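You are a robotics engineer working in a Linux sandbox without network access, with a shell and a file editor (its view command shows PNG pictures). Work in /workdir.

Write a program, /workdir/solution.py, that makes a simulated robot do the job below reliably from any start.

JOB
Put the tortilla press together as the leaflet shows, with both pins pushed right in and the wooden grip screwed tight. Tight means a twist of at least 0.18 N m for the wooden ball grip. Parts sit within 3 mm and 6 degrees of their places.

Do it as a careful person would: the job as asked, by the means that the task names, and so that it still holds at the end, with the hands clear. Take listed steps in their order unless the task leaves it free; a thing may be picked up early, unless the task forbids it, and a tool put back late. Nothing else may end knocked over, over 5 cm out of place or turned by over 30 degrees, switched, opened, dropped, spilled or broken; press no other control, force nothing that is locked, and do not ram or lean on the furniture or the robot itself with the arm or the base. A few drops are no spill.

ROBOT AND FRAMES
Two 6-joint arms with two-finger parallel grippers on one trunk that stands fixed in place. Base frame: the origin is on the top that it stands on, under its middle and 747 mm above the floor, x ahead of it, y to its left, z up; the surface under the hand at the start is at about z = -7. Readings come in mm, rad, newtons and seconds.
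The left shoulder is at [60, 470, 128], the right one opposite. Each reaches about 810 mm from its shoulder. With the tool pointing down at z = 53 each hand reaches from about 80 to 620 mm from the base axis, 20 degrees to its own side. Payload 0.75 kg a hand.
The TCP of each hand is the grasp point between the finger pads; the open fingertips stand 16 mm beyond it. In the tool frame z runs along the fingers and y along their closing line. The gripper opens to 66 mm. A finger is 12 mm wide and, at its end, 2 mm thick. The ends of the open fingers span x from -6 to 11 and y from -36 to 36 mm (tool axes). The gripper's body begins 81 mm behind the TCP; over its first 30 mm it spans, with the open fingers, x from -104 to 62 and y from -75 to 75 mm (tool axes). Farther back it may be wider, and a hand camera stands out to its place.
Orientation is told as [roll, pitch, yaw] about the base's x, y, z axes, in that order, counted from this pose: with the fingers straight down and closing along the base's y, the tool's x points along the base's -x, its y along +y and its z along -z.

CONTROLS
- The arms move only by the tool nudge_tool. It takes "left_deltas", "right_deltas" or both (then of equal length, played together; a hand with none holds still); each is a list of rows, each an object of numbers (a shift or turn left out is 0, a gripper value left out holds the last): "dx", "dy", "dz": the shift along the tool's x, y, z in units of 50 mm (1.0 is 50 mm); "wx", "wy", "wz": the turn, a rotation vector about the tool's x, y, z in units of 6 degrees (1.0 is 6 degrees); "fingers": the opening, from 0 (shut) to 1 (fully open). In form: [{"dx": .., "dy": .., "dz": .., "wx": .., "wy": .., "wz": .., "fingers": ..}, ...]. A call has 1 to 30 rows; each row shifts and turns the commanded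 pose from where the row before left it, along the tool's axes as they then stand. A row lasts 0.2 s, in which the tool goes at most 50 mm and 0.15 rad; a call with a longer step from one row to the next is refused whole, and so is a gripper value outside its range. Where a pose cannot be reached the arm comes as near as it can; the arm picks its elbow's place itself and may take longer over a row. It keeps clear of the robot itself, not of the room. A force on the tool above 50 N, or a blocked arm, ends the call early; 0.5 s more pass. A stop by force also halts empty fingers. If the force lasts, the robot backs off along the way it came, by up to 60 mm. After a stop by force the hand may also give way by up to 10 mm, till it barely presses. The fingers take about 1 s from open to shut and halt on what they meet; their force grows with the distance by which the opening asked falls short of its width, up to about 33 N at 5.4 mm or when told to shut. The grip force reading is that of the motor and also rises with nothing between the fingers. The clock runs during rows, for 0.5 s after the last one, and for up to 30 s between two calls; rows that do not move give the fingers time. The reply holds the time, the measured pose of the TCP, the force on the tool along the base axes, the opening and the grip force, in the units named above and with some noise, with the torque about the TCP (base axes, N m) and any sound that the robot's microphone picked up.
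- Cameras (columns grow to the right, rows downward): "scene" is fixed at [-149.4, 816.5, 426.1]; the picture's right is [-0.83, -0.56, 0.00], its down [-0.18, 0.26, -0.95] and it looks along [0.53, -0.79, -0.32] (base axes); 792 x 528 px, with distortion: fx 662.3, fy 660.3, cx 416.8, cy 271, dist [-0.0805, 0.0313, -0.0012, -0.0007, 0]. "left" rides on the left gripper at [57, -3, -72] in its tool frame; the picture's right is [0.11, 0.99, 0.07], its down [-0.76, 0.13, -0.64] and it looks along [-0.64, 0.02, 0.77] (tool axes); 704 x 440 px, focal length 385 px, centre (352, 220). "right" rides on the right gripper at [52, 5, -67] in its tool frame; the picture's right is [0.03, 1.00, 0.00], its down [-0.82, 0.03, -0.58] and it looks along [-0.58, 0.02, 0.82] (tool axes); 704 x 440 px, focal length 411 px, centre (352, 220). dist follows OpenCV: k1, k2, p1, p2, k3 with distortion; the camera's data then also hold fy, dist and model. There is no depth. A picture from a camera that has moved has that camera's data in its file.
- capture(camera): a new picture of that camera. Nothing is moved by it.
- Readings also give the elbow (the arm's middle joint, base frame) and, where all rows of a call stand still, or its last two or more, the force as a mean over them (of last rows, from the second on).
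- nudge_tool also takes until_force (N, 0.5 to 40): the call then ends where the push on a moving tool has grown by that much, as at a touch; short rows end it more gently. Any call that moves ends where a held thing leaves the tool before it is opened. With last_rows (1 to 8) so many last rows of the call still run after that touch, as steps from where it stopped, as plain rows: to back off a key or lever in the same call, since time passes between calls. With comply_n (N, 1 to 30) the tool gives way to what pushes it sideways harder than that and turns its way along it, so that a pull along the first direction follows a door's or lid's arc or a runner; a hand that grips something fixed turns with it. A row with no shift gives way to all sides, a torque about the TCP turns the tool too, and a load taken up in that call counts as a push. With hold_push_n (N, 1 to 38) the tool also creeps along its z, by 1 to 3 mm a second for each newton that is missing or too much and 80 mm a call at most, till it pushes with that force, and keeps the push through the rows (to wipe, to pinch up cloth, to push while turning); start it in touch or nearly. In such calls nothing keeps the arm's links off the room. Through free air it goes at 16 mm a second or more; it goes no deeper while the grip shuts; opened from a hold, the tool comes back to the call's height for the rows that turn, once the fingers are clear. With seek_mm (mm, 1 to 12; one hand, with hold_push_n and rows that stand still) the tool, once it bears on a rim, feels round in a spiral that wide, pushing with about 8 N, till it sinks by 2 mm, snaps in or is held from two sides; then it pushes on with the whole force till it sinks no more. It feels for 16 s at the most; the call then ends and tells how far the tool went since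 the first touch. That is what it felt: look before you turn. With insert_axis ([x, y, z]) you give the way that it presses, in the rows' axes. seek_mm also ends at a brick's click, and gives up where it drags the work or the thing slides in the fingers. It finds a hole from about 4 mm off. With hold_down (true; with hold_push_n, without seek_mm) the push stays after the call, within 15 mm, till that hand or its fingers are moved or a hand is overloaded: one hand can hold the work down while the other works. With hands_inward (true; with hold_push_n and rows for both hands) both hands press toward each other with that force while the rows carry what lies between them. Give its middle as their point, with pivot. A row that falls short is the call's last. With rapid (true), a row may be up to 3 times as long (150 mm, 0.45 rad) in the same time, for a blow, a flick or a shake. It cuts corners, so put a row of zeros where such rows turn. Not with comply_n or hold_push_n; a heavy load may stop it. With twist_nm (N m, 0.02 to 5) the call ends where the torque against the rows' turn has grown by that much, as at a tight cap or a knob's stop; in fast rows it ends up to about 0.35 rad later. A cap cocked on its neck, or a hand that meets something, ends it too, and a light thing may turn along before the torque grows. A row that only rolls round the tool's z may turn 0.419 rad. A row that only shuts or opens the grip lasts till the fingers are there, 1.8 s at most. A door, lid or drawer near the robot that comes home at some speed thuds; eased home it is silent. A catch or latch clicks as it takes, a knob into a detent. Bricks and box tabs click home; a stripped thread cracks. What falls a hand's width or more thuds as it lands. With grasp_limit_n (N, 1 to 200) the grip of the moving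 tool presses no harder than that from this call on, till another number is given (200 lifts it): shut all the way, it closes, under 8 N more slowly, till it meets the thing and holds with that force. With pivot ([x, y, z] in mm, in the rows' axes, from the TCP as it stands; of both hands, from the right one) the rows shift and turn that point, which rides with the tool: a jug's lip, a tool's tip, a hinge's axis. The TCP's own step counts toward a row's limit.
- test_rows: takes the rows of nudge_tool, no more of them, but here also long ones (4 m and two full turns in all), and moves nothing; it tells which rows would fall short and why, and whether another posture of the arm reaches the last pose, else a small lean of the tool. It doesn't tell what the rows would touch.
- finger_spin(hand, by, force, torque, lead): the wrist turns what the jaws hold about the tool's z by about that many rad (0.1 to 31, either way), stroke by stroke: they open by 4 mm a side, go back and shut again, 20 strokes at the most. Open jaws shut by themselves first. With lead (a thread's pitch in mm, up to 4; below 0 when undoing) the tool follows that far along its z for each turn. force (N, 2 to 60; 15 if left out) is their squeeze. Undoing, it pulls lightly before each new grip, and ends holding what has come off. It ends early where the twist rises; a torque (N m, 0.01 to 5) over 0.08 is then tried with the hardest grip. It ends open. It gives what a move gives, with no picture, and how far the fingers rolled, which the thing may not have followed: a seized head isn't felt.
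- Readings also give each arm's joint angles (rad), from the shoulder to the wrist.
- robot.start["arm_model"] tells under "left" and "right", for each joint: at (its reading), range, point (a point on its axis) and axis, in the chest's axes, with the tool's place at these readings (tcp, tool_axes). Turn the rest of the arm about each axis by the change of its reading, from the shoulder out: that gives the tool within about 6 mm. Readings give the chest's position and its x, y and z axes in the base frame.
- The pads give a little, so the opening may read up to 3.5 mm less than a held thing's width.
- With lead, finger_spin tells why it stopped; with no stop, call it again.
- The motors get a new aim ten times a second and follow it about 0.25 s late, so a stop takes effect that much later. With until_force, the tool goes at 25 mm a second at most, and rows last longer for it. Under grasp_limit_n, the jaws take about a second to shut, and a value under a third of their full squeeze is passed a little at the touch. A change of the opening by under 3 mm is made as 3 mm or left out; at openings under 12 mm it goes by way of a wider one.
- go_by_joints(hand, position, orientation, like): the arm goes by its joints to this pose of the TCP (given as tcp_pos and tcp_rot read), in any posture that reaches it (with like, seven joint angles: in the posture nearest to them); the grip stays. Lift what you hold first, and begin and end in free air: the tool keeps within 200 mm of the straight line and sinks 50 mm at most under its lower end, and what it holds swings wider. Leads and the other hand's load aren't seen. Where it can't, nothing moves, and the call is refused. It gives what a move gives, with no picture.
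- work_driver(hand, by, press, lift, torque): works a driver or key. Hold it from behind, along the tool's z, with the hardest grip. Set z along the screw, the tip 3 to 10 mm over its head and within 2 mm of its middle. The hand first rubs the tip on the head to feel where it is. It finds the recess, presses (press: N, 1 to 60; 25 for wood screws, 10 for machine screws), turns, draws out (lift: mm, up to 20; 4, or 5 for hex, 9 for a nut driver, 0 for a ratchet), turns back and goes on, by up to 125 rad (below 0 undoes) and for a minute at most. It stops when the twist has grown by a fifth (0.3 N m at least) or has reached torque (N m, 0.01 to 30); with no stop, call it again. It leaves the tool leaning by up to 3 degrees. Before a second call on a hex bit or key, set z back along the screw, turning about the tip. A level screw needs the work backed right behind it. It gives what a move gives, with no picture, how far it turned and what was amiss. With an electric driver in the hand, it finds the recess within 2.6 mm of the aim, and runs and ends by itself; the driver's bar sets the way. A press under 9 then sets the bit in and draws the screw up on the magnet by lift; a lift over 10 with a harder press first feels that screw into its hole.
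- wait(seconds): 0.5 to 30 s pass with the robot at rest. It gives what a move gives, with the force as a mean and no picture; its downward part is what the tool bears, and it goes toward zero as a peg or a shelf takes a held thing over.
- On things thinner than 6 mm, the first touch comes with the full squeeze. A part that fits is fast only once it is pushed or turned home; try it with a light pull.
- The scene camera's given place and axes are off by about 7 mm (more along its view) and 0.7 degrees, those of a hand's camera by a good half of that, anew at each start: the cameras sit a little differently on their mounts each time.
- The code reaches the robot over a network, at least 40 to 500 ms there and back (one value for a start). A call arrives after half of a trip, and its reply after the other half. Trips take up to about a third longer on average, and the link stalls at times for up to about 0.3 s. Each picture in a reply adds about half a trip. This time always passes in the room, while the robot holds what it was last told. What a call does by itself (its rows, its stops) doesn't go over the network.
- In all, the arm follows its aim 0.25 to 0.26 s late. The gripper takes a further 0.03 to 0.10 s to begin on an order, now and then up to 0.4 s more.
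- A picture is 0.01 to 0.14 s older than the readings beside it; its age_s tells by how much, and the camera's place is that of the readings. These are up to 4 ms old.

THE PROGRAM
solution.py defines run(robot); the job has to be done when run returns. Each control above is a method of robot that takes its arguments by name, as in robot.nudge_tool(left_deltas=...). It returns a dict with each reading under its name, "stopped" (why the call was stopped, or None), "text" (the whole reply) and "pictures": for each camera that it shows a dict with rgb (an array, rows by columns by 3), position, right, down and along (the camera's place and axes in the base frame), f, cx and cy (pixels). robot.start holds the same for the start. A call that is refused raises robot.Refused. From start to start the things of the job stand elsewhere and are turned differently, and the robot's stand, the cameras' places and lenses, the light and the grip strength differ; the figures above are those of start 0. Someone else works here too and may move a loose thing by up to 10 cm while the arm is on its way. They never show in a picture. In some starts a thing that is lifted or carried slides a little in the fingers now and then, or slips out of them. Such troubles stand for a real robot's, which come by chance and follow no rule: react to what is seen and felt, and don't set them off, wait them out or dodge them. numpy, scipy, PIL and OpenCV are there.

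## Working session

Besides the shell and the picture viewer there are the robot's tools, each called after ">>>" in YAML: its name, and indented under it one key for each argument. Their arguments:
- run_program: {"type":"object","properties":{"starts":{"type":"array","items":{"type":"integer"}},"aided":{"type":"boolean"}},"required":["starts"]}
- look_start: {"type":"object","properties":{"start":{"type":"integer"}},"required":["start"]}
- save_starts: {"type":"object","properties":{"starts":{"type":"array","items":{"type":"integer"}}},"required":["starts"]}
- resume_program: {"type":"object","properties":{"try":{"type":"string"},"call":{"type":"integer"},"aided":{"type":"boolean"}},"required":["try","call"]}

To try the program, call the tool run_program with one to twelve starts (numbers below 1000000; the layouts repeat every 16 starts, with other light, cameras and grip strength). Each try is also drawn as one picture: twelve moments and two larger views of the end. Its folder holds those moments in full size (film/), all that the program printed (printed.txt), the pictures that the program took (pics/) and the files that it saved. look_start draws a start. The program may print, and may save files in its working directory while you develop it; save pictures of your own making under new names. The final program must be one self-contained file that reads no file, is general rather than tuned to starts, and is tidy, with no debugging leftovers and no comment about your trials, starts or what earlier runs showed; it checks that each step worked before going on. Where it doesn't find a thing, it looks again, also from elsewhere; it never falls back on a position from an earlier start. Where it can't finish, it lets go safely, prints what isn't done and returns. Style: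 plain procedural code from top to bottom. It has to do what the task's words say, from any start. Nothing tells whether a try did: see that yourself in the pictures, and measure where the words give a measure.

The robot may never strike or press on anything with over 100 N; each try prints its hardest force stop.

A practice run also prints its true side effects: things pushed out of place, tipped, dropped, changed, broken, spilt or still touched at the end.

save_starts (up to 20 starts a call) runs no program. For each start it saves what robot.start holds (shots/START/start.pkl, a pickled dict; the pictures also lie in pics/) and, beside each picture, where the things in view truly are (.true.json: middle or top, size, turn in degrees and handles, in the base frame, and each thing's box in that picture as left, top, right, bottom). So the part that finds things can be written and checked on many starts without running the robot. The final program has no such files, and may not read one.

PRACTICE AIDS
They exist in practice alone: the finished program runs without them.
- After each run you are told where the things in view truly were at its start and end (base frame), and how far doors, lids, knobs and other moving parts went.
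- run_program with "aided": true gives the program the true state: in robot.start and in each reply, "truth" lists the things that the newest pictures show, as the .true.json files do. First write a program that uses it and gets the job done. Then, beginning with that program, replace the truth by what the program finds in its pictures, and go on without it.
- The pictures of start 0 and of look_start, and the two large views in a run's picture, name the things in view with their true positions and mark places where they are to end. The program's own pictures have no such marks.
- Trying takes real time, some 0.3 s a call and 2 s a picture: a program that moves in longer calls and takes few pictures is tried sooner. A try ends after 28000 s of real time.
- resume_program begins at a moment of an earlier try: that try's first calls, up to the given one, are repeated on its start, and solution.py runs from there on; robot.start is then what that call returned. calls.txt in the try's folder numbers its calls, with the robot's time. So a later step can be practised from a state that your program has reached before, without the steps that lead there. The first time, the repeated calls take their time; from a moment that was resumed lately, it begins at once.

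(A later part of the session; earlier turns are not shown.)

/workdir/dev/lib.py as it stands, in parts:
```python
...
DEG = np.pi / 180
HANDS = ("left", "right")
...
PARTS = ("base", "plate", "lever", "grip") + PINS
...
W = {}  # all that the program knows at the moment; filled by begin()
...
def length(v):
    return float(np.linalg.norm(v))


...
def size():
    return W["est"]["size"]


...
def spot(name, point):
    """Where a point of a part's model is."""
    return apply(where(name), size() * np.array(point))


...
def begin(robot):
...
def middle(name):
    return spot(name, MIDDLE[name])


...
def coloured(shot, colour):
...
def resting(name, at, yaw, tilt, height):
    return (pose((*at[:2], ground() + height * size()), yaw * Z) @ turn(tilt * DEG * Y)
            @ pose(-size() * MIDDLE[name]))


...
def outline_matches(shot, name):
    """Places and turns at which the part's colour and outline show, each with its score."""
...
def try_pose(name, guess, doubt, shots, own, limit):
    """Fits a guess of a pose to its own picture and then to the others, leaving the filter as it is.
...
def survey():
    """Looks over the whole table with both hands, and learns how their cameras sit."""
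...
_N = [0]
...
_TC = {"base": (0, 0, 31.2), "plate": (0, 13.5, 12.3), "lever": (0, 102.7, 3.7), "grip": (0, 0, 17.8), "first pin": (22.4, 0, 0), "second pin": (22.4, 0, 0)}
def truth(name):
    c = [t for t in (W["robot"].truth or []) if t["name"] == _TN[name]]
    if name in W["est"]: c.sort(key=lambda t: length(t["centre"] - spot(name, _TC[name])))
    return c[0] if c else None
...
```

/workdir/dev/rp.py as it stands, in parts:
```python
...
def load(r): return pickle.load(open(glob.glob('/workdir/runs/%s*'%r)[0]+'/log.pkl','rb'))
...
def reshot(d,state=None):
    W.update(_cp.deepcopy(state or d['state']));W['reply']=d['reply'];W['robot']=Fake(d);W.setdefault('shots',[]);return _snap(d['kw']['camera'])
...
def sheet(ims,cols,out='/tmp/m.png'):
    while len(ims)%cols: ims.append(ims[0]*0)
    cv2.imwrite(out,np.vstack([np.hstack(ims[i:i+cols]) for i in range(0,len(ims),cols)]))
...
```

```bash
cd /workdir; sed -n 900,1330p solution.py
```

```text
    """Moves a hand, or the part that it holds, to goal or as near as the arm reaches."""
    hand = hand_of(name)
    q = joints_for(hand, tool_for(name, goal))
    q += max(0, JOINT_LOW[2] - 0.05 - q[2]) * np.array([0, -0.5, 1, 0, -0.5, 0])
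    while q[1] < -0.2 and elbow(hand, q)[1] < WALL + 35:
        q[1] += 0.01
    by = q.clip(JOINT_LOW - 0.05, JOINT_HIGH + 0.05) - W["joints"][hand]
    by[abs(by) < [0.001, 0.001, 0.002, 0.008, 0.008, 0.008]] = 0
    move_joints(hand, by, step)


def guide(name, goal, slack, lift, step):
    """Moves toward goal and up by lift, without straining against errors within slack."""
    move(name, raised(goal @ pose((inv(goal) @ where(name))[:3, 3].clip(-slack, slack)), lift), step)


def force(hand):
    return np.array(W["reply"][hand + "_ft_force"])


def levers(hand, point):
    """How a point that rides with the hand moves as each joint turns."""
    twists = chain(hand, W["joints"][hand] + W["est"][hand + " joints"])[1]
    return twists[:3] + np.cross(twists[3:].T, point).T


def settle(name, goal, point=ZERO, within=1.0, tries=12):
    """Brings a point of a hand or held part to where goal puts it, with the three big joints."""
    hand, landed = hand_of(name), False
    for _ in range(tries):
        here = apply(where(name), point)
        miss = point - apply(inv(goal), here)
        landed = landed or force(hand)[2] > 10
        if landed:
            miss -= min(0, miss @ goal[2, :3]) * goal[2, :3]
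        if (abs(miss) < within).all():
            return
        miss[abs(miss) < 0.5 * np.array(within)] = 0
        arms = levers(hand, here)[:, :3]
        by = np.linalg.solve(arms, goal[:3, :3] @ miss)
        by[abs(by) * np.linalg.norm(arms, axis=0) < 0.35 * np.min(within)] = 0
        move_joints(hand, np.r_[0.8 * by / max(1, abs(by).max() / 0.06), ZERO], 2, 0.6)


def bear(hand, push):
    """Winds up the soft joints, so that the fingers push harder by about that force."""
    move_joints(hand, levers(hand, apply(where(hand), PAD)).T @ push / STIFFNESS, 6, 0)


def ease(hand):
    """Takes the command back to where the arm is, so that it neither pushes nor springs away."""
    move_joints(hand, (W["joints"][hand] - W["aim"][hand]).clip(-0.2, 0.2), 6, 0)
    W["lead"][hand] = np.zeros(6)


def route(hand, goal):
    """The least gap on a way up, over and down to goal, and the way's two upper corners.
    It is no higher than it takes to pass clear of everything."""
    ends = where(hand), goal
    load = apply(inv(ends[0]), part_points(part for part in PARTS if hand_of(part) == hand))
    load = np.vstack([load, *both_fingers(FINGERTIP, opening(hand))])
    posts, plans = in_the_way_of(hand), []
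    for height in (30, 45, 60, 80, 100, 125, 160):
        over = [raised(T, max(0, ground() + height - apply(T, load)[:, 2].min())) for T in ends]
        a, b = (joints_for(hand, T) for T in over)
        gap = min(min(gap_to(posts, apply(T, load), 0), room_for(hand, T, opening(hand)) + 8,
                      gap_to(posts, *arm_balls(hand, T, opening(hand))),
                      apply(T, load)[:, 2].min() - ground() - 10) for T in way(hand, a, b - a, 14))
        plans.append((min(gap, 15) - 0.02 * height, gap, *over))
        if gap > 15:
            break
    return max(plans, key=itemgetter(0))[1:]


def travel(name, goal):
    hand, goal = hand_of(name), tool_for(name, goal)
    _, up, over = route(hand, goal)
    if up[2, 3] > where(hand)[2, 3] + 2:
        move(hand, up, 20)
    move(hand, over, 22 if hand in W["held"] else 35)
    if over[2, 3] > goal[2, 3] + 2:
        move(hand, goal, 15)
    W["aim"][hand] = W["joints"][hand] + W["lead"][hand]


def fingers(hand, width, **options):
    nudge(hand, [{"fingers": float(np.clip(width / 66, 0, 1))}, {}], **options)


def press_on(hand, goal, *pushes):
    """Sets the shut fingers down at goal, and bears on with each (sideways, downward) force in turn."""
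    fingers(hand, 4)
    travel(hand, raised(goal, 15))
    settle(hand, raised(goal, 6), FINGERTIP, 2.5, 4)
    settle(hand, raised(goal, -3), FINGERTIP, (4, 4, 2), 1)
    for sideways, down in pushes:
        bear(hand, sideways - (down - force(hand)[2]) * Z)


def view_pose(hand, target, bearing, dip, distance):
    """The tool's pose from which the camera sees target just off the fingertips."""
    eye = W["est"][hand + " camera"][:3, 3] * [1, 0, 1]
    sight = unit(np.array([16, 0, 16]) - eye)
    T = turn(bearing * Z) @ turn((np.arctan2(-sight[0], sight[2]) + dip + np.pi / 2) * Y)
    return pose(target - apply(T, eye + distance * sight)) @ T


def aim_camera(hand, target, bearing, dip, distance, room=20):
    """Goes as near to the wished view of target as the arm safely can."""
    changes = [(swing, nod, farther) for swing in range(-180, 180, 15)
               for nod in (0, -12, 12, -24, 24, 36) for farther in (0, -30, 40, 90, 150)
               if 12 * DEG < dip + nod * DEG < 85 * DEG]
    posts, held = in_the_way_of(hand), [name for name, _ in W["held"].values()]
    least_gap = min(14, room_for(hand, where(hand), opening(hand)) + 5)
    for swing, nod, farther in sorted(changes, key=lambda c: length(np.array(c) / (30, 20, 60))):
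        goal = view_pose(hand, target, bearing + swing * DEG, dip + nod * DEG, distance + farther)
        sight = np.linspace((goal @ W["est"][hand + " camera"])[:3, 3], target, 12)
        if (joint_margin(hand, goal) > 0.03 and goal[2, 3] > ground() + 55 and room_for(hand, goal) > room
                and gap_to(posts, *arm_balls(hand, goal, 66)) > 25
                and gap_between(sight[:-3], 0, *other_arm(hand)) > 5
                and not any(behind(name, where(name), sight[0], sight[-2:-1])[0] for name in held)
                and route(hand, goal)[0] > least_gap):
            travel(hand, goal)
            break
    if opening(hand) < 60:
        fingers(hand, 66)


def look(hand, *view):
    aim_camera(hand, *view)
    return snap(hand)


def park(hand):
    goal = pose((300, 400 * SIDE[hand], 170), np.pi * Y)
    if length(where(hand)[:3, 3] - goal[:3, 3]) > 30:
        travel(hand, goal)


# ---------------------------------------------------------------- looking for a part

# Wide views for the left hand, mirrored for the right: x, y, bearing and dip in degrees.
WIDE_VIEWS = ((320, 370, -30, 70), (200, 300, -70, 80), (330, 210, -62, 70), (310, 25, -70, 55))
MORE_VIEWS = ((420, 150, -35, 55), (190, 140, -95, 65), (170, 330, -90, 80), (430, 330, -10, 60),
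              (330, 510, 10, 70))


def wide_look(hand, x, y, bearing, dip):
    return look(hand, np.array([x, y * SIDE[hand], 0]), bearing * SIDE[hand] * DEG, dip * DEG, 355)


def glimpse(name, shots):
    """Notes roughly where a part lies, without trusting so small a likeness any further."""
    est, cov = dict(W["est"]), W["cov"].copy()
    if not search(name, shots):
        return False
    T, W["est"], W["cov"] = where(name), est, cov
    assume(name, T, 10, 0.05)
    return True


def survey():
    """Looks over the whole table with both hands, and learns how their cameras sit."""
    shots = {}
    for hand in HANDS:
        shots[hand] = [wide_look(hand, *view) for view in WIDE_VIEWS]
        for shot in shots[hand]:
            see(shot, hand)
        learn_colours(hand, shots[hand])
        park(hand)
    find_board(shots["left"] + shots["right"])
    search("base", shots["right"]) or search("base", shots["left"])
    for name in PARTS[1:]:
        glimpse(name, shots[OWNER[name]])
    for hand in HANDS[::-1]:
        locate("base", hand)
    find_board(shots["left"] + shots["right"])


def look_around(name, hand):
    """Takes wide views until the part shows. Each call goes on with other views than the last."""
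    rounds = list(product((hand, OTHER[hand]), (WIDE_VIEWS, MORE_VIEWS)))
    for _ in rounds:
        eye, views = rounds[W["rounds"] % len(rounds)]
        W["rounds"] += 1
        if eye not in W["held"]:
            park(OTHER[eye])
            if glimpse(name, [wide_look(eye, *view) for view in views]):
                return
    raise Setback(f"the {name} is nowhere to be seen")


def in_hinge(name, shots):
    """Fits a pin on the axis of its hinge, if its red head shows there."""
    guesses = [pin_pose(name, out) for out in range(0, 37, 3)]
    heads = np.array([apply(T, np.outer(range(-12, 13, 3), X)) for T in guesses])
    red = np.min([sample(np.float32(coloured(shot, "red")), project(shot, camera_of(shot), heads)).mean(1)
                  for shot in shots], 0)
    if red.max() < 0.5 or not see_again("base", shots, (1, 1, 0), 0.01):
        return False
    attach(name, "base")
    doubt = (3, 0.4, 0.4), 0.02, "base"
    proof, est, cov = max((try_pose(name, inv(where("base")) @ T, doubt, shots, shots[-1], 15)
                           for T, share in zip(guesses, red) if share > 0.85 * red.max()), key=itemgetter(0))
    if proof > 0:
        W["est"], W["cov"] = est, cov
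    return proof > 0


def locate(name, hand):
    """Measures a part's pose from two sides, and follows it if it isn't where it was."""
    found = name in W["est"]
    for attempt in range(6):
        if not found:
            look_around(name, hand)
        park(OTHER[hand])
        target = middle(name)
        bearing = heading(target - SHOULDER[hand]) + (0, 0.3, 0, -0.3, 0, 0.5)[attempt]
        distance = 240 if name in ("base", "plate") else 195
        shots = [look(hand, target + end * side * where(name)[:3, 1], bearing + side * SIDE[hand] * 35 * DEG,
                      dip * DEG, distance)
                 for side, dip in ((-1, 42), (1, 58)) for end in ((-85, 85) if name == "lever" else (0,))]
        if name == "base":
            loosen(name, (2, 2, 0), 0.02 * Z)
        found = ((name == "base" and all([see(shot, name) for shot in shots]))
                 or (name in PINS and in_hinge(name, shots)) or search(name, shots, True))
        if found and length(middle(name) - target) < 45:
            if np.mean([fit(shot, name)[0] > GOOD_FIT for shot in shots]) > 0.7:
                W["rounds"] = 0
                return shots
            found = attempt % 2 == 0
    raise Setback(f"the {name} can't be made out")


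# ---------------------------------------------------------------- taking and laying down

TOWARD_STOP = {"plate": 0.8, "lever": -1.2}  # how far behind its hinge an eye is set down
LEEWAY = {"plate": (2.5, 3, 2.5), "lever": (3, 3.5, 2.5)}  # how far off its hinge an eye may seem to lie
OVER_EARS = 22.2  # how high over its hinge an eye passes clear of the ears
PIN_OF = {"plate": "first pin", "lever": "second pin"}


def seat(name):
    """The pose that a part has in the finished press."""
    if name == "grip":
        T = where("lever") @ pose(size() * (STUD_TOP * Y + BOSS_TOP * Z))
        return T @ turn(heading((inv(T) @ where(name))[:3, 0]) * Z)
    if name in PINS:
        return where("base") @ pose(size() * (HINGE[name] + (EAR_FACE + PIN_SHOULDER) * X), np.pi * Z)
    return where("base") @ pose(size() * (HINGE[name] - EYE[name]))


def miss(name):
    """Where a part's eye, tip or neck is from its place, in the axes that it has there."""
    point = PIN_TIP if name in PINS else EYE.get(name, ZERO)
    return apply(inv(seat(name)), spot(name, point)) - size() * point


def shaft():
    return size() * (PIN_TIP[0] - PIN_SHOULDER)


def between_ears(name):
    return length(miss(name)[1:]) < 14 and length(miss(name)[0]) < 4


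def engaged(name, within=7):
    """Whether a pin's tip is in the part's hinge, or the grip's neck over the stud."""
    if name not in W["est"] or (name == "grip" and "lever" not in W["fitted"]):
        return False
    if name in EYE:
        return between_ears(name) and engaged(PIN_OF[name])
    x, y, z = miss(name).tolist()
    if name in PINS:
        return bool(2.5 - shaft() < x < 8 and abs(y) < within and np.hypot(y, z) < min(9, x + shaft()))
    return bool(np.hypot(x, y) < within and -12 < z < 7)


def grasp(point, yaw, pitch):
    """The tool's pose in a part's axes: from above, leaning back by pitch from the heading yaw."""
    return pose(size() * np.array(point), yaw * DEG * Z) @ turn((180 - pitch) * DEG * Y) @ pose(-PAD)


def grasps_for(name, up):
    """How wide a part is where it is taken from its side up, and the grasps, each with its cost."""
    if name in PINS:
        return 17.8, [(abs(pitch - 24) / 15, grasp(-X, 0, pitch)) for pitch in (8, 16, 24, 30)]
    if name == "lever" and up[2] < 0.7:
        eighths = round(np.arctan2(up[0], up[2]) / (45 * DEG))
        lying = pose(BAR_MIDDLE * Z, eighths * 45 * DEG * Y)
        return (13, 18.2)[eighths % 2], [(abs(pitch) / 30, lying @ grasp((0, 135, 1.5), yaw, pitch))
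                                         for yaw in (90, -90) for pitch in (0, 15, -15)]
    if name in EYE:
        width, point, toward_eye = ((11.2, (0, 6, 18.9), 90) if name == "plate"
                                    else (13.2, (0, 108, -0.5), -90))
        return width, [(abs(pitch) / 30 + (yaw != toward_eye), grasp(point, yaw, pitch))
                       for yaw in (90, -90) for pitch in (0, 15, 30, -15, -30)]
    if up[2] > 0.7:
        return 31.4, [(0, grasp(21 * Z, yaw, 0) @ pose(1.5 * X)) for yaw in range(0, 360, 20)]
    if up[2] < -0.85:
        return 20.4, [(0, turn(np.pi * X) @ grasp(-5 * Z, yaw, 0)) for yaw in range(0, 360, 20)]
    lying = turn(heading(up) * Z) @ pose(3 * Z, np.pi / 2 * Y)
    return 20.4, [(0, lying @ grasp(ZERO, yaw, 0)) for yaw in (0, 180)]


def strain(hand, tool, width, posts):
    """Near zero for a pose that the arm takes with ease, and the more the tighter it gets."""
    above = raised(tool, 40)
    return (30 * max(0, 0.15 - joint_margin(hand, tool, above))
            + 0.2 * max(0, 12 - room_for(hand, tool, width), 12 - gap_to_room(*arm_balls(hand, above, width)))
            + 0.4 * max(0, 3 - gap_to(posts, *arm_balls(hand, tool, width)))
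            + 0.02 * abs(joints_for(hand, tool)[5]))


def close_on(name, hand, hold, width, away=Z, gap=7):
    """Closes the fingers on a part that is so wide, coming from the side away. If a finger lands
    on something next to the part, they come again closer to it; a pin rolls aside for them."""
    width *= size()
    for gaps in ((gap, gap), (gap - 4.5, gap - 4.5), (-2.5, 9), (9, -2.5))[:4 if name in PINS else 2]:
        travel(hand, pose(45 * away) @ where(name) @ hold)
        loosen(name, 1, 0.01 * Z)
        if not see(snap(hand), name):
            raise Setback(f"the {name} is no longer where it was")
        fingers(hand, width + sum(gaps))
        goal = where(name) @ hold @ pose((gaps[0] - gaps[1]) / 2 * Y)
        move(hand, pose(18 * away) @ goal, 8)
        for distance in (15, 10, 5, 0):
            settle(hand, pose(distance * away) @ goal, PAD, 2.5 if distance and min(gaps) > 3 else 1.3, 4)
        if (apply(where(hand), PAD) - apply(goal, PAD)) @ away < 4:
            break
        ease(hand)
    before = inv(where(hand)) @ where(name)
    fingers(hand, 0, grasp_limit_n=200)
    if not -4.5 < opening(hand) - width < 2.5:
        fingers(hand, width + 14)
        if name in EYE and name not in W["fitted"]:
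            del W["est"][name]
        raise Setback(f"the fingers have missed the {name}")
    pad, across = apply(before @ hold, PAD), (before @ hold)[:3, 1]
    return pose(pad * [1, 0, 1], np.cross(across, Y)) @ pose(-pad) @ before


def loosen_in_hand(name, shift, swing):
    """Allows for a held part having slid between the pads, and swung about them."""
    T = inv(W["est"][name]) @ pose(PAD)
    R = T[:3, :3]
    root = (np.block([[R, np.cross(T[:3, 3], R.T).T], [0 * R, R]])
            * [shift, shift / 3, shift, swing / 2, swing, swing / 3])
    W["cov"][SLOT[name], SLOT[name]] += root @ root.T


def note_held(name, hand, in_hand):
    assume(name, in_hand, 0, 0, hand)
    loosen_in_hand(name, 1.5, 0.04)
    W["held"][hand] = name, opening(hand)


def see_held(name, shots):
    """Fits a held part to the pictures, allowing for a bigger slide if a small one won't do."""
    for shift, swing in ((0, 0), (4, 0.15)):
        loosen_in_hand(name, shift, swing)
        if any([see(shot, name) for shot in shots]):
            return True
    return False


def upright(name):
    return name in PINS or name not in W["est"] or bool(where(name)[2, 2] > 0.7)


def taker(name):
    """The hand that picks a part up: its usual one, unless the other is much nearer."""
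    if name not in W["est"]:
        return OWNER[name]
    return min(HANDS, key=lambda hand: length(middle(name) - SHOULDER[hand])
               - (hand == OWNER[name]) * (250 if name in PINS else 40))


def worker(name):
    """The hand that fits a part. One that isn't upright is turned by passing it to the other hand."""
    hand = hand_of(name) or taker(name)
    return hand if upright(name) else OTHER[hand]


def hand_over(name):
    giver, plans = hand_of(name), []
    hand, (width, grasps) = OTHER[giver], grasps_for(name, Z)
    if name != "grip":
        grasps = [(cost + strain(hand, seat(name) @ hold, 30, obstacles(*PARTS)), hold)
                  for cost, hold in grasps]
    for tilt, spin, (cost, hold) in product((45, 90), range(0, 360, 15), grasps):
        T = (pose((290, 0, 250), SIDE[giver] * tilt * DEG * X) @ turn(spin * DEG * Z)
             @ pose(-size() * MIDDLE[name]))
        tools = {giver: tool_for(name, T), hand: T @ hold}
        gap = min(gap_between(*arm_balls(giver, tools[giver], 40), *arm_balls(hand, tools[hand], 40)),
                  *(gap_to_room(*arm_balls(arm, tools[arm] @ pose(-70 * Z), 40)) + 30 for arm in HANDS))
        plans.append((min(gap, 12) / 8 - cost / 2 + sum(
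            8 * min(joint_margin(arm, tool), 0.3) - 0.05 * abs(joints_for(arm, tool)[5])
            for arm, tool in tools.items()), T, hold))
    _, goal, hold = max(plans, key=itemgetter(0))
    move(giver, raised(where(giver), 110), 20)
    travel(name, goal)
    fingers(hand, 66)
    travel(hand, where(name) @ pose(80 * Z) @ hold)
    loosen_in_hand(name, 1, 0.05)
    see_held(name, [snap(eye) for eye in (giver, hand)])
    in_hand = close_on(name, hand, hold, width, where(name)[:3, 2])
    del W["held"][giver]
    note_held(name, hand, in_hand)
    fingers(giver, opening(giver) + 26)
    move(giver, where(giver) @ pose(-70 * Z), 12)
    park(giver)
    see_held(name, [snap(hand)])


def take(name):
    """Grasps a part so that it can be brought to its place, and lifts it if it lies loose."""
    hand = taker(name)
    park(OTHER[hand])
    (width, grasps), posts = grasps_for(name, where(name)[2, :3]), obstacles(name)
    ends = [(where(name), posts)] + [(seat(name), posts[:0])] * (name != "grip" and upright(name))
    hold = min(grasps, key=lambda g: g[0] + sum(strain(hand, T @ g[1], width + 14, near)
                                                for T, near in ends))[1]
    W["taken from"], loose = where(name), not engaged(name)
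    note_held(name, hand, close_on(name, hand, hold, width))
    if loose and not engaged(name):
        move(hand, raised(where(hand), 30), 10)
    see_held(name, [snap(hand)])
    if not upright(name):
        hand_over(name)
    return hand_of(name)
```

```bash
cd /workdir/dev; cat pm.py; cat rp.py; cat wrap.py; cat build.py; cat nt.sh; python3 pm.py 053_start328 0-47 0.5
```

```text
# pm.py run a-b [scale]: contact sheet of a run's own pictures
import sys,glob,cv2,numpy as np,os
r=glob.glob('/workdir/runs/%s*'%sys.argv[1])[0]; z=float(sys.argv[3]) if len(sys.argv)>3 else .25; ims=[]
for part in sys.argv[2].split(','):
  a,b=int(part.split('-')[0]),int(part.split('-')[-1])
  for p in sorted(glob.glob(r+'/pics/*.png'),key=lambda p:int(os.path.basename(p).split('_')[0])):
    n=os.path.basename(p)[:-4]
    if a<=int(n.split('_')[0])<=b:
        im=np.ascontiguousarray(cv2.resize(((cv2.imread(p)[::-1,::-1]/255.)**.6*255).astype(np.uint8),None,fx=z,fy=z,interpolation=cv2.INTER_AREA))
        cv2.putText(im,n[:n.index('_')+2],(3,14),0,.45,(0,255,255),1); ims.append(im)
c=min(len(ims),1450//ims[0].shape[1])
while len(ims)%c: ims.append(ims[0]*0)
cv2.imwrite('/tmp/m.png',np.vstack([np.hstack(ims[i:i+c]) for i in range(0,len(ims),c)]))
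import os;os.environ["OMP_NUM_THREADS"]=os.environ["OPENBLAS_NUM_THREADS"]="1"
import sys,glob,pickle;sys.path.insert(0,'/workdir/dev')
import lib
from lib import *
from lib import _snap,_see,_cp,_TC,_TN
def load(r): return pickle.load(open(glob.glob('/workdir/runs/%s*'%r)[0]+'/log.pkl','rb'))
class Fake:
    def __init__(s,d): s.d=d
    def capture(s,camera): return {'pictures':{camera:{**s.d['picture'],'rgb':cv2.imdecode(s.d['picture']['rgb'],1)}}}
def reshot(d,state=None):
    W.update(_cp.deepcopy(state or d['state']));W['reply']=d['reply'];W['robot']=Fake(d);W.setdefault('shots',[]);return _snap(d['kw']['camera'])
def overlay(shot,fits,z=1):
    im=cv2.resize(((shot['rgb'][:,:,::-1]/255.)**.6*255).astype(np.uint8),None,fx=z,fy=z,interpolation=cv2.INTER_CUBIC);P=[]
    for name,est,ok in fits:
        e=in_sight(shot,name,est)
        if len(e[0]):
            P=predict(shot,name,est,*e)[0]
            for u in P: cv2.circle(im,tuple((((u+.5)*z-.5)*8).round().astype(int).tolist()),8,((255,255,0) if name!='base' else (0,255,255)) if ok else (255,0,255),-1,cv2.LINE_AA,3)
    return np.ascontiguousarray(im[::-1,::-1]),((np.array([703,439])-np.median(P,0))*z if len(P) else np.array([352,220])*z)
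def sheet(ims,cols,out='/tmp/m.png'):
    while len(ims)%cols: ims.append(ims[0]*0)
    cv2.imwrite(out,np.vstack([np.hstack(ims[i:i+cols]) for i in range(0,len(ims),cols)]))
def label(im,t): cv2.putText(im,t,(3,14),0,.45,(0,0,0),3);cv2.putText(im,t,(3,14),0,.45,(255,255,255),1);return im
if __name__=='__main__':
    # rp.py zoom run:a-b run:n ...   zoom<=1 whole picture; >1 crop round the last fitted part
    z=float(sys.argv[1]);ims=[]
    for a in sys.argv[2:]:
        r,ns=a.split(':');L=load(r)
        for n in ns.split(','):
          n,_,xy=n.partition('@');lo,hi=int(n.split('-')[0]),int(n.split('-')[-1])
          for d in L:
            if d['call']=='capture' and lo<=d['n']<=hi:
                s=reshot(d)
                if d['fits']: W['parent']=d['fits'][-1]['parent']
                im,c=overlay(s,[(f['name'],f['est'],f['ok']) for f in d['fits']],max(z,1))
                if xy: c=np.array(list(map(float,xy.split('x'))))*z
                im=cv2.resize(im,None,fx=z,fy=z,interpolation=cv2.INTER_AREA) if z<=1 else cv2.getRectSubPix(im,(400,340),tuple(map(float,c)))
                ims.append(label(im,'%s:%d %s '%(r,d['n'],s['hand'][0])+' '.join('%s %.2f'%(f['name'][:3],f['q']) for f in d['fits'])))
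    sheet(ims,min(len(ims),max(1,1450//ims[0].shape[1])))
__all__=[k for k in globals() if not k.startswith('__')]


# ================================================================ development wrapper
import pickle as _pk, copy as _cp, traceback as _tb, time as _tm, base64 as _b64, zlib as _zl
np.set_printoptions(precision=1, suppress=True, linewidth=200)
_LOG = []
_N = [0]
def _state():
    return _cp.deepcopy({k: v for k, v in W.items() if k not in ("robot", "reply", "shots")})
class _Spy:
    def __init__(s, r): s.r = r; s.start = r.start; s.Refused = r.Refused; s.truth = r.start.get("truth")
    def __getattr__(s, name):
        def call(**kw):
            r = getattr(s.r, name)(**kw); _N[0] += 1
            d = {k: v for k, v in r.items() if k != "pictures"}
            d.update(call=name, kw=kw, n=_N[0])
            if r.get("truth"): s.truth = r["truth"]
            if name == "capture":
                p = dict(r["pictures"][kw["camera"]]); p["rgb"] = cv2.imencode(".jpg", p["rgb"], [cv2.IMWRITE_JPEG_QUALITY, 98, cv2.IMWRITE_JPEG_SAMPLING_FACTOR, cv2.IMWRITE_JPEG_SAMPLING_FACTOR_444])[1]
                d.update(picture=p, state=_state(), reply={k: v for k, v in W["reply"].items() if k != "pictures"}, fits=[])
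            else:
                ex = [l for l in r["text"].split("\n") if not l.startswith(("left_", "right_", "chest", "t:")) and "allow a turn" not in l and "mean" not in l and not l.startswith("stops so far")]
                if ex: note("!", " | ".join(ex)[:300])
            _LOG.append(d); return r
        return call
_snap, _see = snap, see
def snap(hand):
    s = _snap(hand); s["log"] = _LOG[-1]; return s
def see(shot, name, *a, **k):
    if __import__("sys")._getframe(1).f_code.co_name == "try_pose": return _see(shot, name, *a, **k)
    before = _state(); res = []; global fit; f0 = fit
    def f1(*a, **k): res.append(f0(*a, **k)); return res[-1]
    fit = f1
    try: ok = _see(shot, name, *a, **k)
    finally: fit = f0
    shot["log"]["fits"].append(dict(name=name, q=res[-1][0], ok=ok, before=before, est=_cp.deepcopy(res[-1][1]), parent=dict(W["parent"])))
    if not ok: note("not seen", shot["log"]["n"], name, res[-1][0])
    return ok
_TXT = []
def note(*a): _TXT.append("[%d] " % _N[0] + " ".join(("%.2f" % x if isinstance(x, float) else str(x)) for x in a))
def mark(tag):
    _LOG.append(dict(call="mark", tag=tag, n=_N[0], state=_state())); note("==", tag, "t=%.0f" % W["reply"]["t"])
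def restore(robot, blob):
    W.update(_pk.loads(_zl.decompress(_b64.b64decode(blob)))); W["robot"] = robot; W["reply"] = robot.start; W["shots"] = []
_TN = {"base": "tortilla press base", "plate": "press top plate", "lever": "press lever", "grip": "wooden ball grip", "first pin": "hinge pin", "second pin": "hinge pin"}
_TC = {"base": (0, 0, 31.2), "plate": (0, 13.5, 12.3), "lever": (0, 102.7, 3.7), "grip": (0, 0, 17.8), "first pin": (22.4, 0, 0), "second pin": (22.4, 0, 0)}
def truth(name):
    c = [t for t in (W["robot"].truth or []) if t["name"] == _TN[name]]
    if name in W["est"]: c.sort(key=lambda t: length(t["centre"] - spot(name, _TC[name])))
    return c[0] if c else None
def cheat(name):
    c = [t for t in W["robot"].start["truth"] if t["name"] == _TN[name]]
    if not c: return
    t = c[-1 if name == "second pin" else 0]
    T = pose(t["centre"], (t["yaw"] + (180 if name in PINS else 0)) * DEG * Z) @ turn((np.pi if name == "grip" and t["tilt"] > 90 else 0) * X) @ pose(-np.array(_TC[name]) * size())
    flat = name in ("base", "plate")
    assume(name, T, (8, 8, 5), (0.002, 0.002, 0.05) if flat else (0.05, 0.1, 0.05))
def tell(*names):
    for n in names:
        t = truth(n); T = where(n)
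        print("   ", n, "est", spot(n, _TC[n]), "yaw %.1f" % (heading(T[:3, 0]) / DEG), "true", t and (t["centre"], t["yaw"], t["tilt"]))
_run = globals().get("run")
def run(robot):
    spy = _Spy(robot); t0 = _tm.process_time()
    _LOG.append(dict(call="start", n=0, start={k: (v if k != "pictures" else {c: {a: b for a, b in p.items() if a != "rgb"} for c, p in v.items()}) for k, v in robot.start.items()}))
    try: (globals().get("trial") or _run)(spy)
    except Exception: print(_tb.format_exc()[-1500:])
    finally:
        mark("end"); note("cpu %.0f s" % (_tm.process_time() - t0)); open("notes.txt", "w").write("\n".join(_TXT) + "\n"); _pk.dump(_LOG, open("log.pkl", "wb"))
# build.py [final | trial.py [run_dir mark]] -> solution.py
import sys,glob,pickle,base64,zlib
s='\n\n'.join(open(f).read() for f in sorted(glob.glob('/workdir/dev/p[0-9]_*.py')))
import re
if sys.argv[1:]==['final']: s=re.sub(r'(?m)^ *(note|mark)\(.*\n','',s)
else:
    s+=open('/workdir/dev/wrap.py').read()
    open('/workdir/dev/lib.py','w').write(s)
    if len(sys.argv)>2:
        m=[d for d in pickle.load(open(glob.glob('/workdir/runs/'+sys.argv[2]+'*')[0]+'/log.pkl','rb')) if d['call']=='mark' and sys.argv[3] in (d['tag'],str(d['n']))][-1]
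        s+='\nBLOB=%r\n_N[0]=%d\n'%(base64.b64encode(zlib.compress(pickle.dumps(m['state']))),m['n']);print('resume at call',m['n'])
    if len(sys.argv)>1: s+=open(sys.argv[1]).read()
open('/workdir/solution.py','w').write(s);compile(s,'s','exec')
# nt.sh run [from to]
awk -v a=${2:-0} -v b=${3:-99999} '{n=substr($1,2)+0} n>=a && n<=b' /workdir/runs/$1*/notes.txt | sed 's/  */ /g;s/\[ /[/g' | cut -c1-130Traceback (most recent call last):
  File "/workdir/dev/pm.py", line 13, in <module>
    cv2.imwrite('/tmp/m.png',np.vstack([np.hstack(ims[i:i+c]) for i in range(0,len(ims),c)]))
                                        ~~~~~~~~~^^^^^^^^^^^^
    return _nx.concatenate(arrs, 1, dtype=dtype, casting=casting)
           ~~~~~~~~~~~~~~~^^^^^^^^^^^^^^^^^^^^^^^^^^^^^^^^^^^^^^^
ValueError: all the input array dimensions except for the concatenation axis must match exactly, but along dimension 0, the array at index 0 has size 264 and the array at index 1 has size 220
```

```bash
mkdir -p /workdir/final2 && cp /workdir/solution.py /workdir/dev/p?_*.py /workdir/final2/; cd /workdir/dev; python3 pm.py 053_start328 1-47 0.5
```

```text
(no output)
```

View /tmp/m.png

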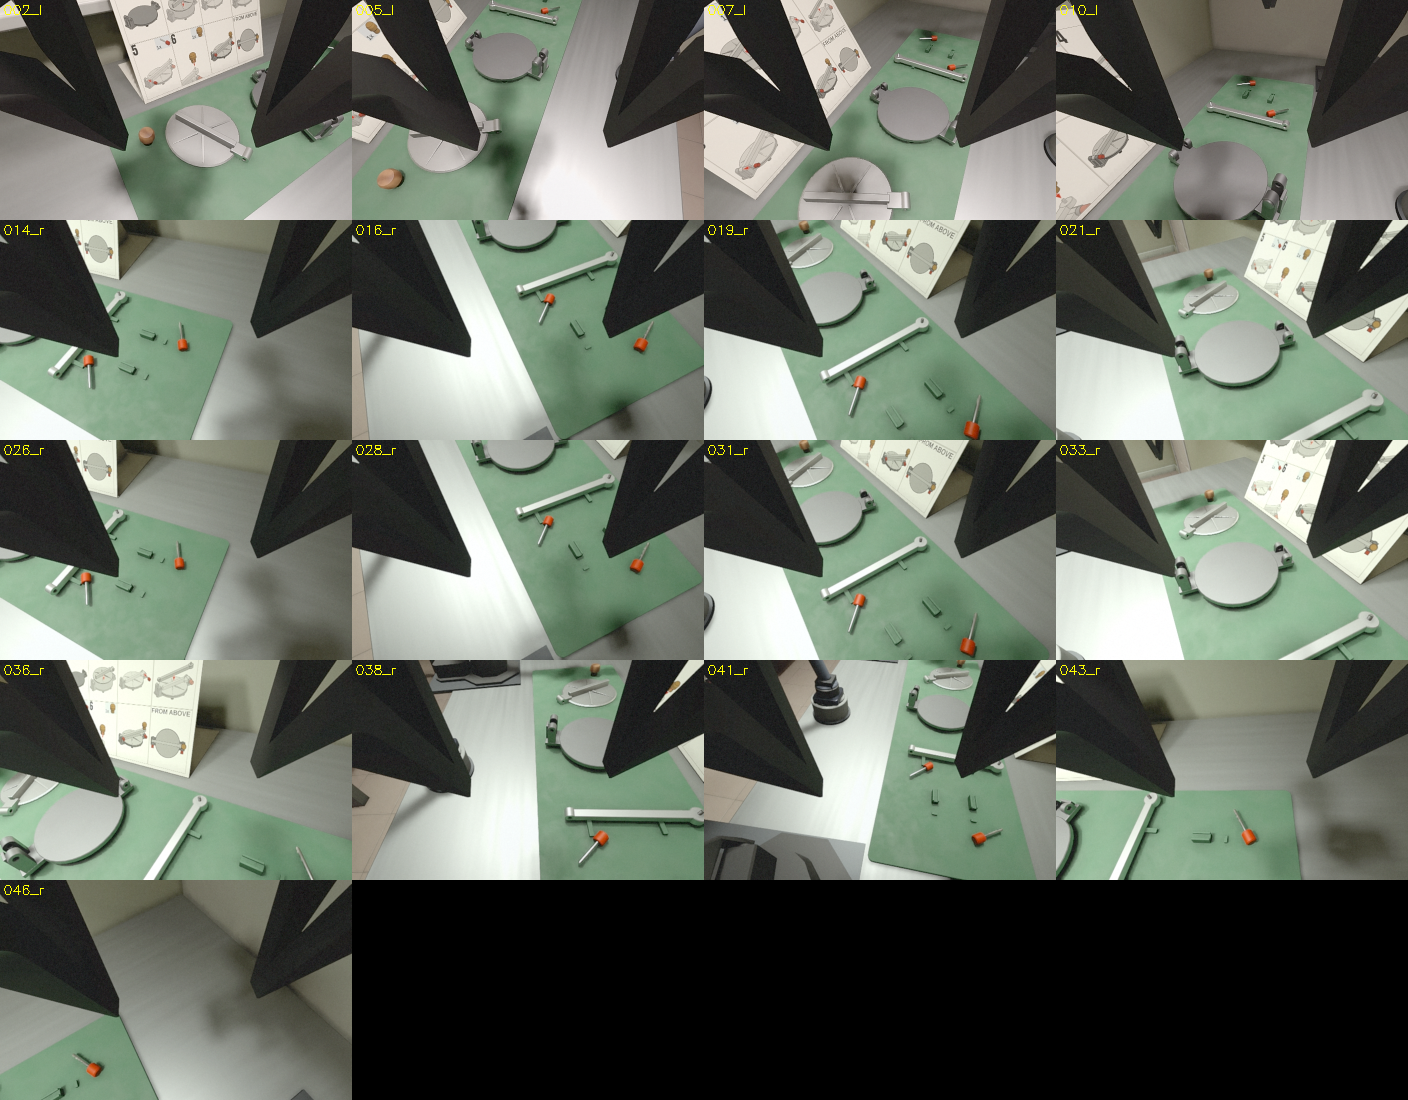

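```bash
cd /workdir/dev; cat t_survey.py; cat o_sur.py; cat o_srch.py; sed -n 1330,1976p /workdir/solution.py | tail -150
```

```text
def trial(robot):
    begin(robot)
    def go(hand,g):
        if joint_margin(hand,g)<0: return False
        h=max(130,g[2,3]);a=where(hand)
        if a[2,3]<120: move(hand,raised(a,130-a[2,3]))
        move(hand,raised(g,h-g[2,3]))
        if h>g[2,3]: move(hand,g)
        return True
    def recheat():
        W['robot'].start={**robot.start,'truth':W['robot'].truth}
    for n in PARTS: cheat(n)
    move('left',view_pose('left',np.array([330,400,0]),-20*DEG,70*DEG,350))
    for hand,views in(('right',[((330,-340),40,70,350),((330,-190),65,70,350),((310,-10),70,55,360)]),('left',[((300,420),-10,70,370),((330,230),-60,70,350),((310,40),-70,55,360)])):
        shots=[]
        for tg,az,el,d in views:
            g=view_pose(hand,np.array([*tg,0]),az*DEG,el*DEG,d);move(hand,g);shots.append(snap(hand))
            see(shots[-1],hand)
        for s in shots[::-1]:
            for n in PARTS:
                if n in W['est'] and len(in_sight(s,n,W['est'])[0])>(150 if n in('base','plate') else 50) and n not in PINS: see(s,n)
        for n in ['base']+(['lever',*PINS] if hand=='right' else ['plate','grip']):
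            if n not in W['est']: continue
            c=spot(n,_TC[n]);b=heading(c-SHOULDER[hand])
            for az,el,d in((35,45,230),(-35,55,230)):
                if go(hand,view_pose(hand,c,b-SIDE[hand]*az*DEG,el*DEG,d)):
                    s=snap(hand)
                    if n not in PINS: see(s,n)
        print(hand,W['est'][hand+' joints']*1e3,W['est'][hand+' foot'][:3,3],'size %.3f'%size())
        tg,az,el,d=views[0];go(hand,view_pose(hand,np.array([*tg,0]),az*DEG,el*DEG,d))
import os;os.environ["OMP_NUM_THREADS"]=os.environ["OPENBLAS_NUM_THREADS"]="1"
import sys,glob,pickle,importlib.util
spec=importlib.util.spec_from_file_location('l',sys.argv[1]); lib=importlib.util.module_from_spec(spec); spec.loader.exec_module(lib)
globals().update({k:v for k,v in vars(lib).items() if not k.startswith('__')}); cv2.setNumThreads(1)
lib.snap=_snap; lib.see=_see
for run in sorted(sum([glob.glob('/workdir/runs/%s*'%a) for a in sys.argv[2:]],[])):
    if not os.path.exists(run+'/log.pkl'): continue
    L=pickle.load(open(run+'/log.pkl','rb')); st=L[0]['start']
    calls=[d for d in L if d['call']=='capture'][:14]
    class R:
        start=st; i=0; Refused=KeyError; truth=st['truth']
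        def nudge_tool(s,**k): return W['reply']
        def capture(s,camera):
            d=calls[s.i]; s.i+=1; assert d['kw']['camera']==camera; read(d['reply']); return {'pictures':{camera:{**d['picture'],'rgb':cv2.imdecode(d['picture']['rgb'],1)}}}
    W.clear(); begin(R())
    try: survey()
    except Exception as e: print('ERR',repr(e))
    print(run[-11:],' '.join('%s %s'%(n[:3],'%4.1f'%length(truth(n)['centre']-spot(n,_TC[n])) if n in W['est'] and truth(n) else ' -- ') for n in PARTS),flush=True)
from rp import *
ims=[]
name=sys.argv[1]
for a in sys.argv[2:]:
    r,n=a.split(':'); ns=list(map(int,n.split(',')))
    shots=[reshot(d) for d in load(r) if d['call']=='capture' and d['n'] in ns]
    ok=search(name,shots); print(a,ok,middle(name),where(name)[2,:3])
    for s,k in zip(shots,ns): ims.append(label(overlay(s,[(name,W['est'],ok)])[0],'%s:%d'%(r,k)))
sheet(ims,2)

def twist(hand):
    """The greatest torque against the wrist as it rolls on a little."""
    torque = 0
    for _ in range(6):
        roll_wrist(hand, 0.02)
        torque = max(torque, -where(hand)[:3, 2] @ W["reply"][hand + "_ft_torque"])
        if torque > 2.3 * TIGHT:
            break
    return torque


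def tighten(hand, idle):
    """Squeezes harder by steps until the twist is well over the mark. The pads slip before the
    thread can come to harm."""
    for squeeze in (17, 24, 200, 200):
        fingers(hand, 0, grasp_limit_n=squeeze)
        torque = twist(hand) - idle
        if torque > 1.6 * TIGHT or (squeeze > 17 and torque < 0.3 * TIGHT):
            break
    return torque


def grip_on_stud(hand):
    """Measures how far down the grip has come, with the fingers open round it."""
    loosen("grip", (0.4, 0.4, 1.5), 0.02)
    loosen("lever", 0.3, (0.003, 0, 0.015))
    loosen("base", (1, 1, 0), 0.01 * Z)
    for eye in (OTHER[hand], hand):
        shot = snap(eye)
        if [see(shot, part) for part in ("base", "lever", "grip")][-1]:
            return engaged("grip")
    return False


def screw_tight():
    """Turns the grip down stroke by stroke, with a light squeeze, and then tightens it."""
    hand, idle, torque = hand_of("grip"), None, 0
    fingers(hand, 0, grasp_limit_n=12)
    del W["held"][hand]
    attach("grip", "lever")
    for _ in range(14):
        free = roll_wrist(hand, STROKE_END - W["joints"][hand][5], 0.2, twist_nm=0.1)
        if idle is not None and (not free or miss("grip")[2] < 0.5):
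            torque = tighten(hand, idle)
        fingers(hand, 52)
        roll_wrist(hand, -STROKE_END - 0.4 - W["joints"][hand][5])
        if not grip_on_stud(hand):
            break
        if torque > 1.25 * TIGHT and miss("grip")[2] < 1.8:
            let_go(hand)
            return
        if idle is None:
            roll_wrist(hand, 0.05)
            idle = twist(hand)
        settle(hand, where("grip") @ pose(30 * size() * Z), ZERO, (1, 1, 2), 6)
        fingers(hand, 0, grasp_limit_n=12)
    raise Setback("the grip doesn't screw tight")


def screw_grip():
    take("grip")
    if not engaged("grip"):
        lower_on_stud()
    screw_tight()


# ---------------------------------------------------------------- the job

def set_aside(name):
    """Lays a held part back where it came from, or else on a free spot of the board nearby."""
    hand, posts, origin, plans = hand_of(name), obstacles()[::3], W["taken from"], []
    edges, places = size() * SHAPES[name]["edges"][::8, :3], [origin]
    for x, y, yaw, rest in product(range(200, 441, 40), range(0, 481, 40), range(4), RESTS[name]):
        T = resting(name, (x, y * SIDE[hand]), yaw * np.pi / 2, *rest[:2])
        places.append(raised(T, ground() - apply(T, edges)[:, 2].min()))
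    for T in places:
        points, tool = apply(T, edges), tool_for(name, T)
        beyond = (abs(apply(inv(W["board"]), points)[:, :2]) + 15 - W["board size"]).max()
        plans.append((max(0, 25 - gap_to(posts * [1, 1, 0], points * [1, 1, 0], 0)) + 0.5 * max(0, beyond)
                      + 10 * strain(hand, tool, 45, posts) + 300 * max(0, 0.8 + tool[2, 2])
                      + 0.02 * length(T[:2, 3] - origin[:2, 3]), T))
    goal = min(plans, key=itemgetter(0))[1]
    travel(name, raised(goal, 16))
    for height in (11, 6, 1):
        settle(name, raised(goal, height), size() * MIDDLE[name], 2, 2)


def clear_hands():
    """Eases both arms, puts down what they still hold, and takes them away from the work."""
    for hand, (name, width) in list(W["held"].items()):
        if opening(hand) < 0.45 * width or engaged(name):
            let_go(hand)
    for hand in sorted(HANDS, key=lambda hand: hand in W["held"]):
        ease(hand)
        if hand in W["held"]:
            set_aside(W["held"][hand][0])
        elif opening(hand) > 8:
            fingers(hand, opening(hand) + 8)
        if where(hand)[2, 3] < ground() + 130:
            let_go(hand)
        park(hand)


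def next_step():
    """Does the first step that is still to do. True when none is left and the pins are still in."""
    name = next((name for name in STEPS if name not in W["fitted"]), None)
    if name is None:
        line_up()
        for pin in PINS:
            check_pin(pin)
        return True
    if name == "grip":
        inspect_press(worker(name))
    locate(name, taker(name))
    if make_room(name):
        locate(name, taker(name))
    if name in EYE:
        lay(name)
    elif name in PINS:
        set_pin(name)
    else:
        screw_grip()
    W["fitted"].add(name)
    return False


def run(robot):
    begin(robot)
    done = False
    for attempt in range(ATTEMPTS + 2):
        try:
            if attempt:
                clear_hands()
            if attempt >= ATTEMPTS:
                break
            if "board" not in W:
                survey()
            elif not done:
                inspect_press(HANDS[attempt % 2])
            while not done:
                done = next_step()
            for hand in HANDS:
                park(hand)
            print("The tortilla press is put together.")
            return
        except (Setback, robot.Refused) as trouble:
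            print(f"Setback: {trouble}.")
    undone = ["fitting the " + name for name in STEPS if name not in W["fitted"]]
    print("Not done: " + ", ".join(undone + ["lining up and checking the parts"]) + ".")
```

```bash
cd /workdir/dev; cat > t_sv.py <<'EOF'
def trial(robot):
    begin(robot)
    try:
        survey()
    except Setback as e:
        print("Setback", e)
    print("calls", _N[0], "size %.3f" % size(), " ".join("%s %s" % (n[:3], "%.1f" % length(truth(n)["centre"] - spot(n, _TC[n])) if n in W["est"] and truth(n) else "--") for n in PARTS))
EOF
python3 build.py t_sv.py
```

```text
(no output)
```

>>> run_program:
  starts: [328]
  aided: true

```text
start 328: the program ran to its end; ended at 109 s after 55 calls; force stops 0; side effects: none; picture: runs/054_start328/film.png
truly, at the start (base frame, mm): tortilla press base middle [327.0, 37.0, 34.0], turned -104.0 degrees; press top plate middle [355.0, 254.0, 15.0], turned 113.0 degrees; hinge pin middle [262.0, -190.0, 12.0], turned 39.0 degrees; press lever middle [339.0, -144.0, 22.0], turned -96.0 degrees; hinge pin middle [386.0, -318.0, 12.0], turned -153.0 degrees; wooden ball grip middle [410.0, 366.0, 21.0], turned -96.0 degrees; green drying board middle [333.0, 22.0, 6.0], turned -93.0 degrees; tortilla press leaflet middle [602.0, 109.0, 126.0], turned -91.0 degrees
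truly, at the end (base frame, mm): tortilla press base middle [327.0, 37.0, 34.0], turned -104.0 degrees; press top plate middle [355.0, 254.0, 15.0], turned 113.0 degrees; hinge pin middle [262.0, -190.0, 12.0], turned 39.0 degrees; press lever middle [339.0, -144.0, 22.0], turned -96.0 degrees; hinge pin middle [386.0, -318.0, 12.0], turned -153.0 degrees; wooden ball grip middle [410.0, 366.0, 21.0], turned -96.0 degrees; green drying board middle [333.0, 22.0, 6.0], turned -93.0 degrees
Setback the base is nowhere to be seen
calls 55 size 1.030 bas -- pla 12.6 lev 7.7 gri 15.7 fir 18.6 sec --
```

```bash
cd /workdir/dev; python3 build.py final; cat > o_b.py <<'EOF'
from rp import *
L=load(sys.argv[1]); C=[d for d in L if d['call']=='capture']
for d in C[:9]: print(d['n'],d['kw'],[(f['name'],round(f['q'],2)) for f in d['fits']])
st=C[8]['state']
def rs(d):
    s=dict(st); s['joints']=d['state']['joints']; return reshot(d,s)
S=[rs(d) for d in C[:8]]
print(W['board'],W['board size'],W['colours'])
for n in PARTS:
    if n in W['est']: print(n,middle(n))
for h in HANDS: print(h,W['est'][h+' camera'][:3,3],W['est'][h+' joints'])
ims=[]
for shots in (S[4:],S[:4]):
    m=sorted([m for s in shots for m in outline_matches(s,'base')],key=lambda m:-m[0])
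    for sc,at,yaw,s in m[:8]:
        r=[]
        for i in range(2):
            T=resting('base',at,yaw+np.pi*i,0,18); up=abs(T[2,:3])
            p,est,_=try_pose('base',T,(30-25*up,.002+.2*up),shots,s,9); r.append(round(p,2))
        print('%.2f'%sc,at,round(yaw/DEG),[k for k,x in enumerate(S) if x is s],r)
for s in S:
    im=s['rgb'][:,:,::-1].copy(); im[coloured(s,'green')]//=3
    ims.append(cv2.resize(im[::-1,::-1],None,fx=.5,fy=.5))
sheet(ims,4)
EOF
python3 o_b.py 054
```

```text
2 {'camera': 'left'} [('left', 0.71)]
4 {'camera': 'left'} [('left', 0.75)]
6 {'camera': 'left'} [('left', 0.69)]
8 {'camera': 'left'} [('left', 0.65)]
11 {'camera': 'right'} [('right', 0.69)]
13 {'camera': 'right'} [('right', 0.72)]
15 {'camera': 'right'} [('right', 0.66)]
17 {'camera': 'right'} [('right', 0.71)]
20 {'camera': 'right'} []
[[  1.    0.1   0.  342.7]
 [ -0.1   1.    0.   33.8]
 [  0.    0.    1.    0. ]
 [  0.    0.    0.    1. ]] [160.9 474.7] {'left': (array([ 0., -0.], dtype=float32), np.float64(0.11342656970024108)), 'right': (array([-0. , -0.1], dtype=float32), np.float64(0.18075826048851013))}
plate [355.6 258.    9.6]
lever [ 346.5 -144.4   17.4]
grip [425.2 365.7  25.2]
first pin [ 383.  -324.5   12.9]
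left [ 52.   -2.4 -70.1] [0. 0. 0. 0. 0. 0.]
right [ 51.4   9.9 -66.2] [0. 0. 0. 0. 0. 0.]
0.34 [325.  -32.5   0. ] 230 [7] [0, 0]
0.34 [322.5 -32.5   0. ] 45 [7] [0, 0]
0.33 [327.5   0.    0. ] 245 [7] [0, 0]
0.32 [327.5   0.    0. ] 65 [7] [0, 0]
0.31 [322.5 -35.    0. ] 100 [7] [0, 0]
0.31 [322.5 -35.    0. ] 280 [7] [0, 0]
0.45 [360.   87.5   0. ] 260 [1] [0, 0]
0.45 [360.   87.5   0. ] 80 [1] [0, 0]
0.40 [365.  112.5   0. ] 65 [1] [0, 0]
0.39 [342.5 332.5   0. ] 145 [0] [0, 0]
0.39 [342.5 332.5   0. ] 325 [0] [0, 0]
0.39 [335.   87.5   0. ] 250 [3] [0, 0]
0.39 [337.5  90.    0. ] 70 [3] [0, 0]
0.36 [345.  117.5   0. ] 240 [2] [0, 0]
```

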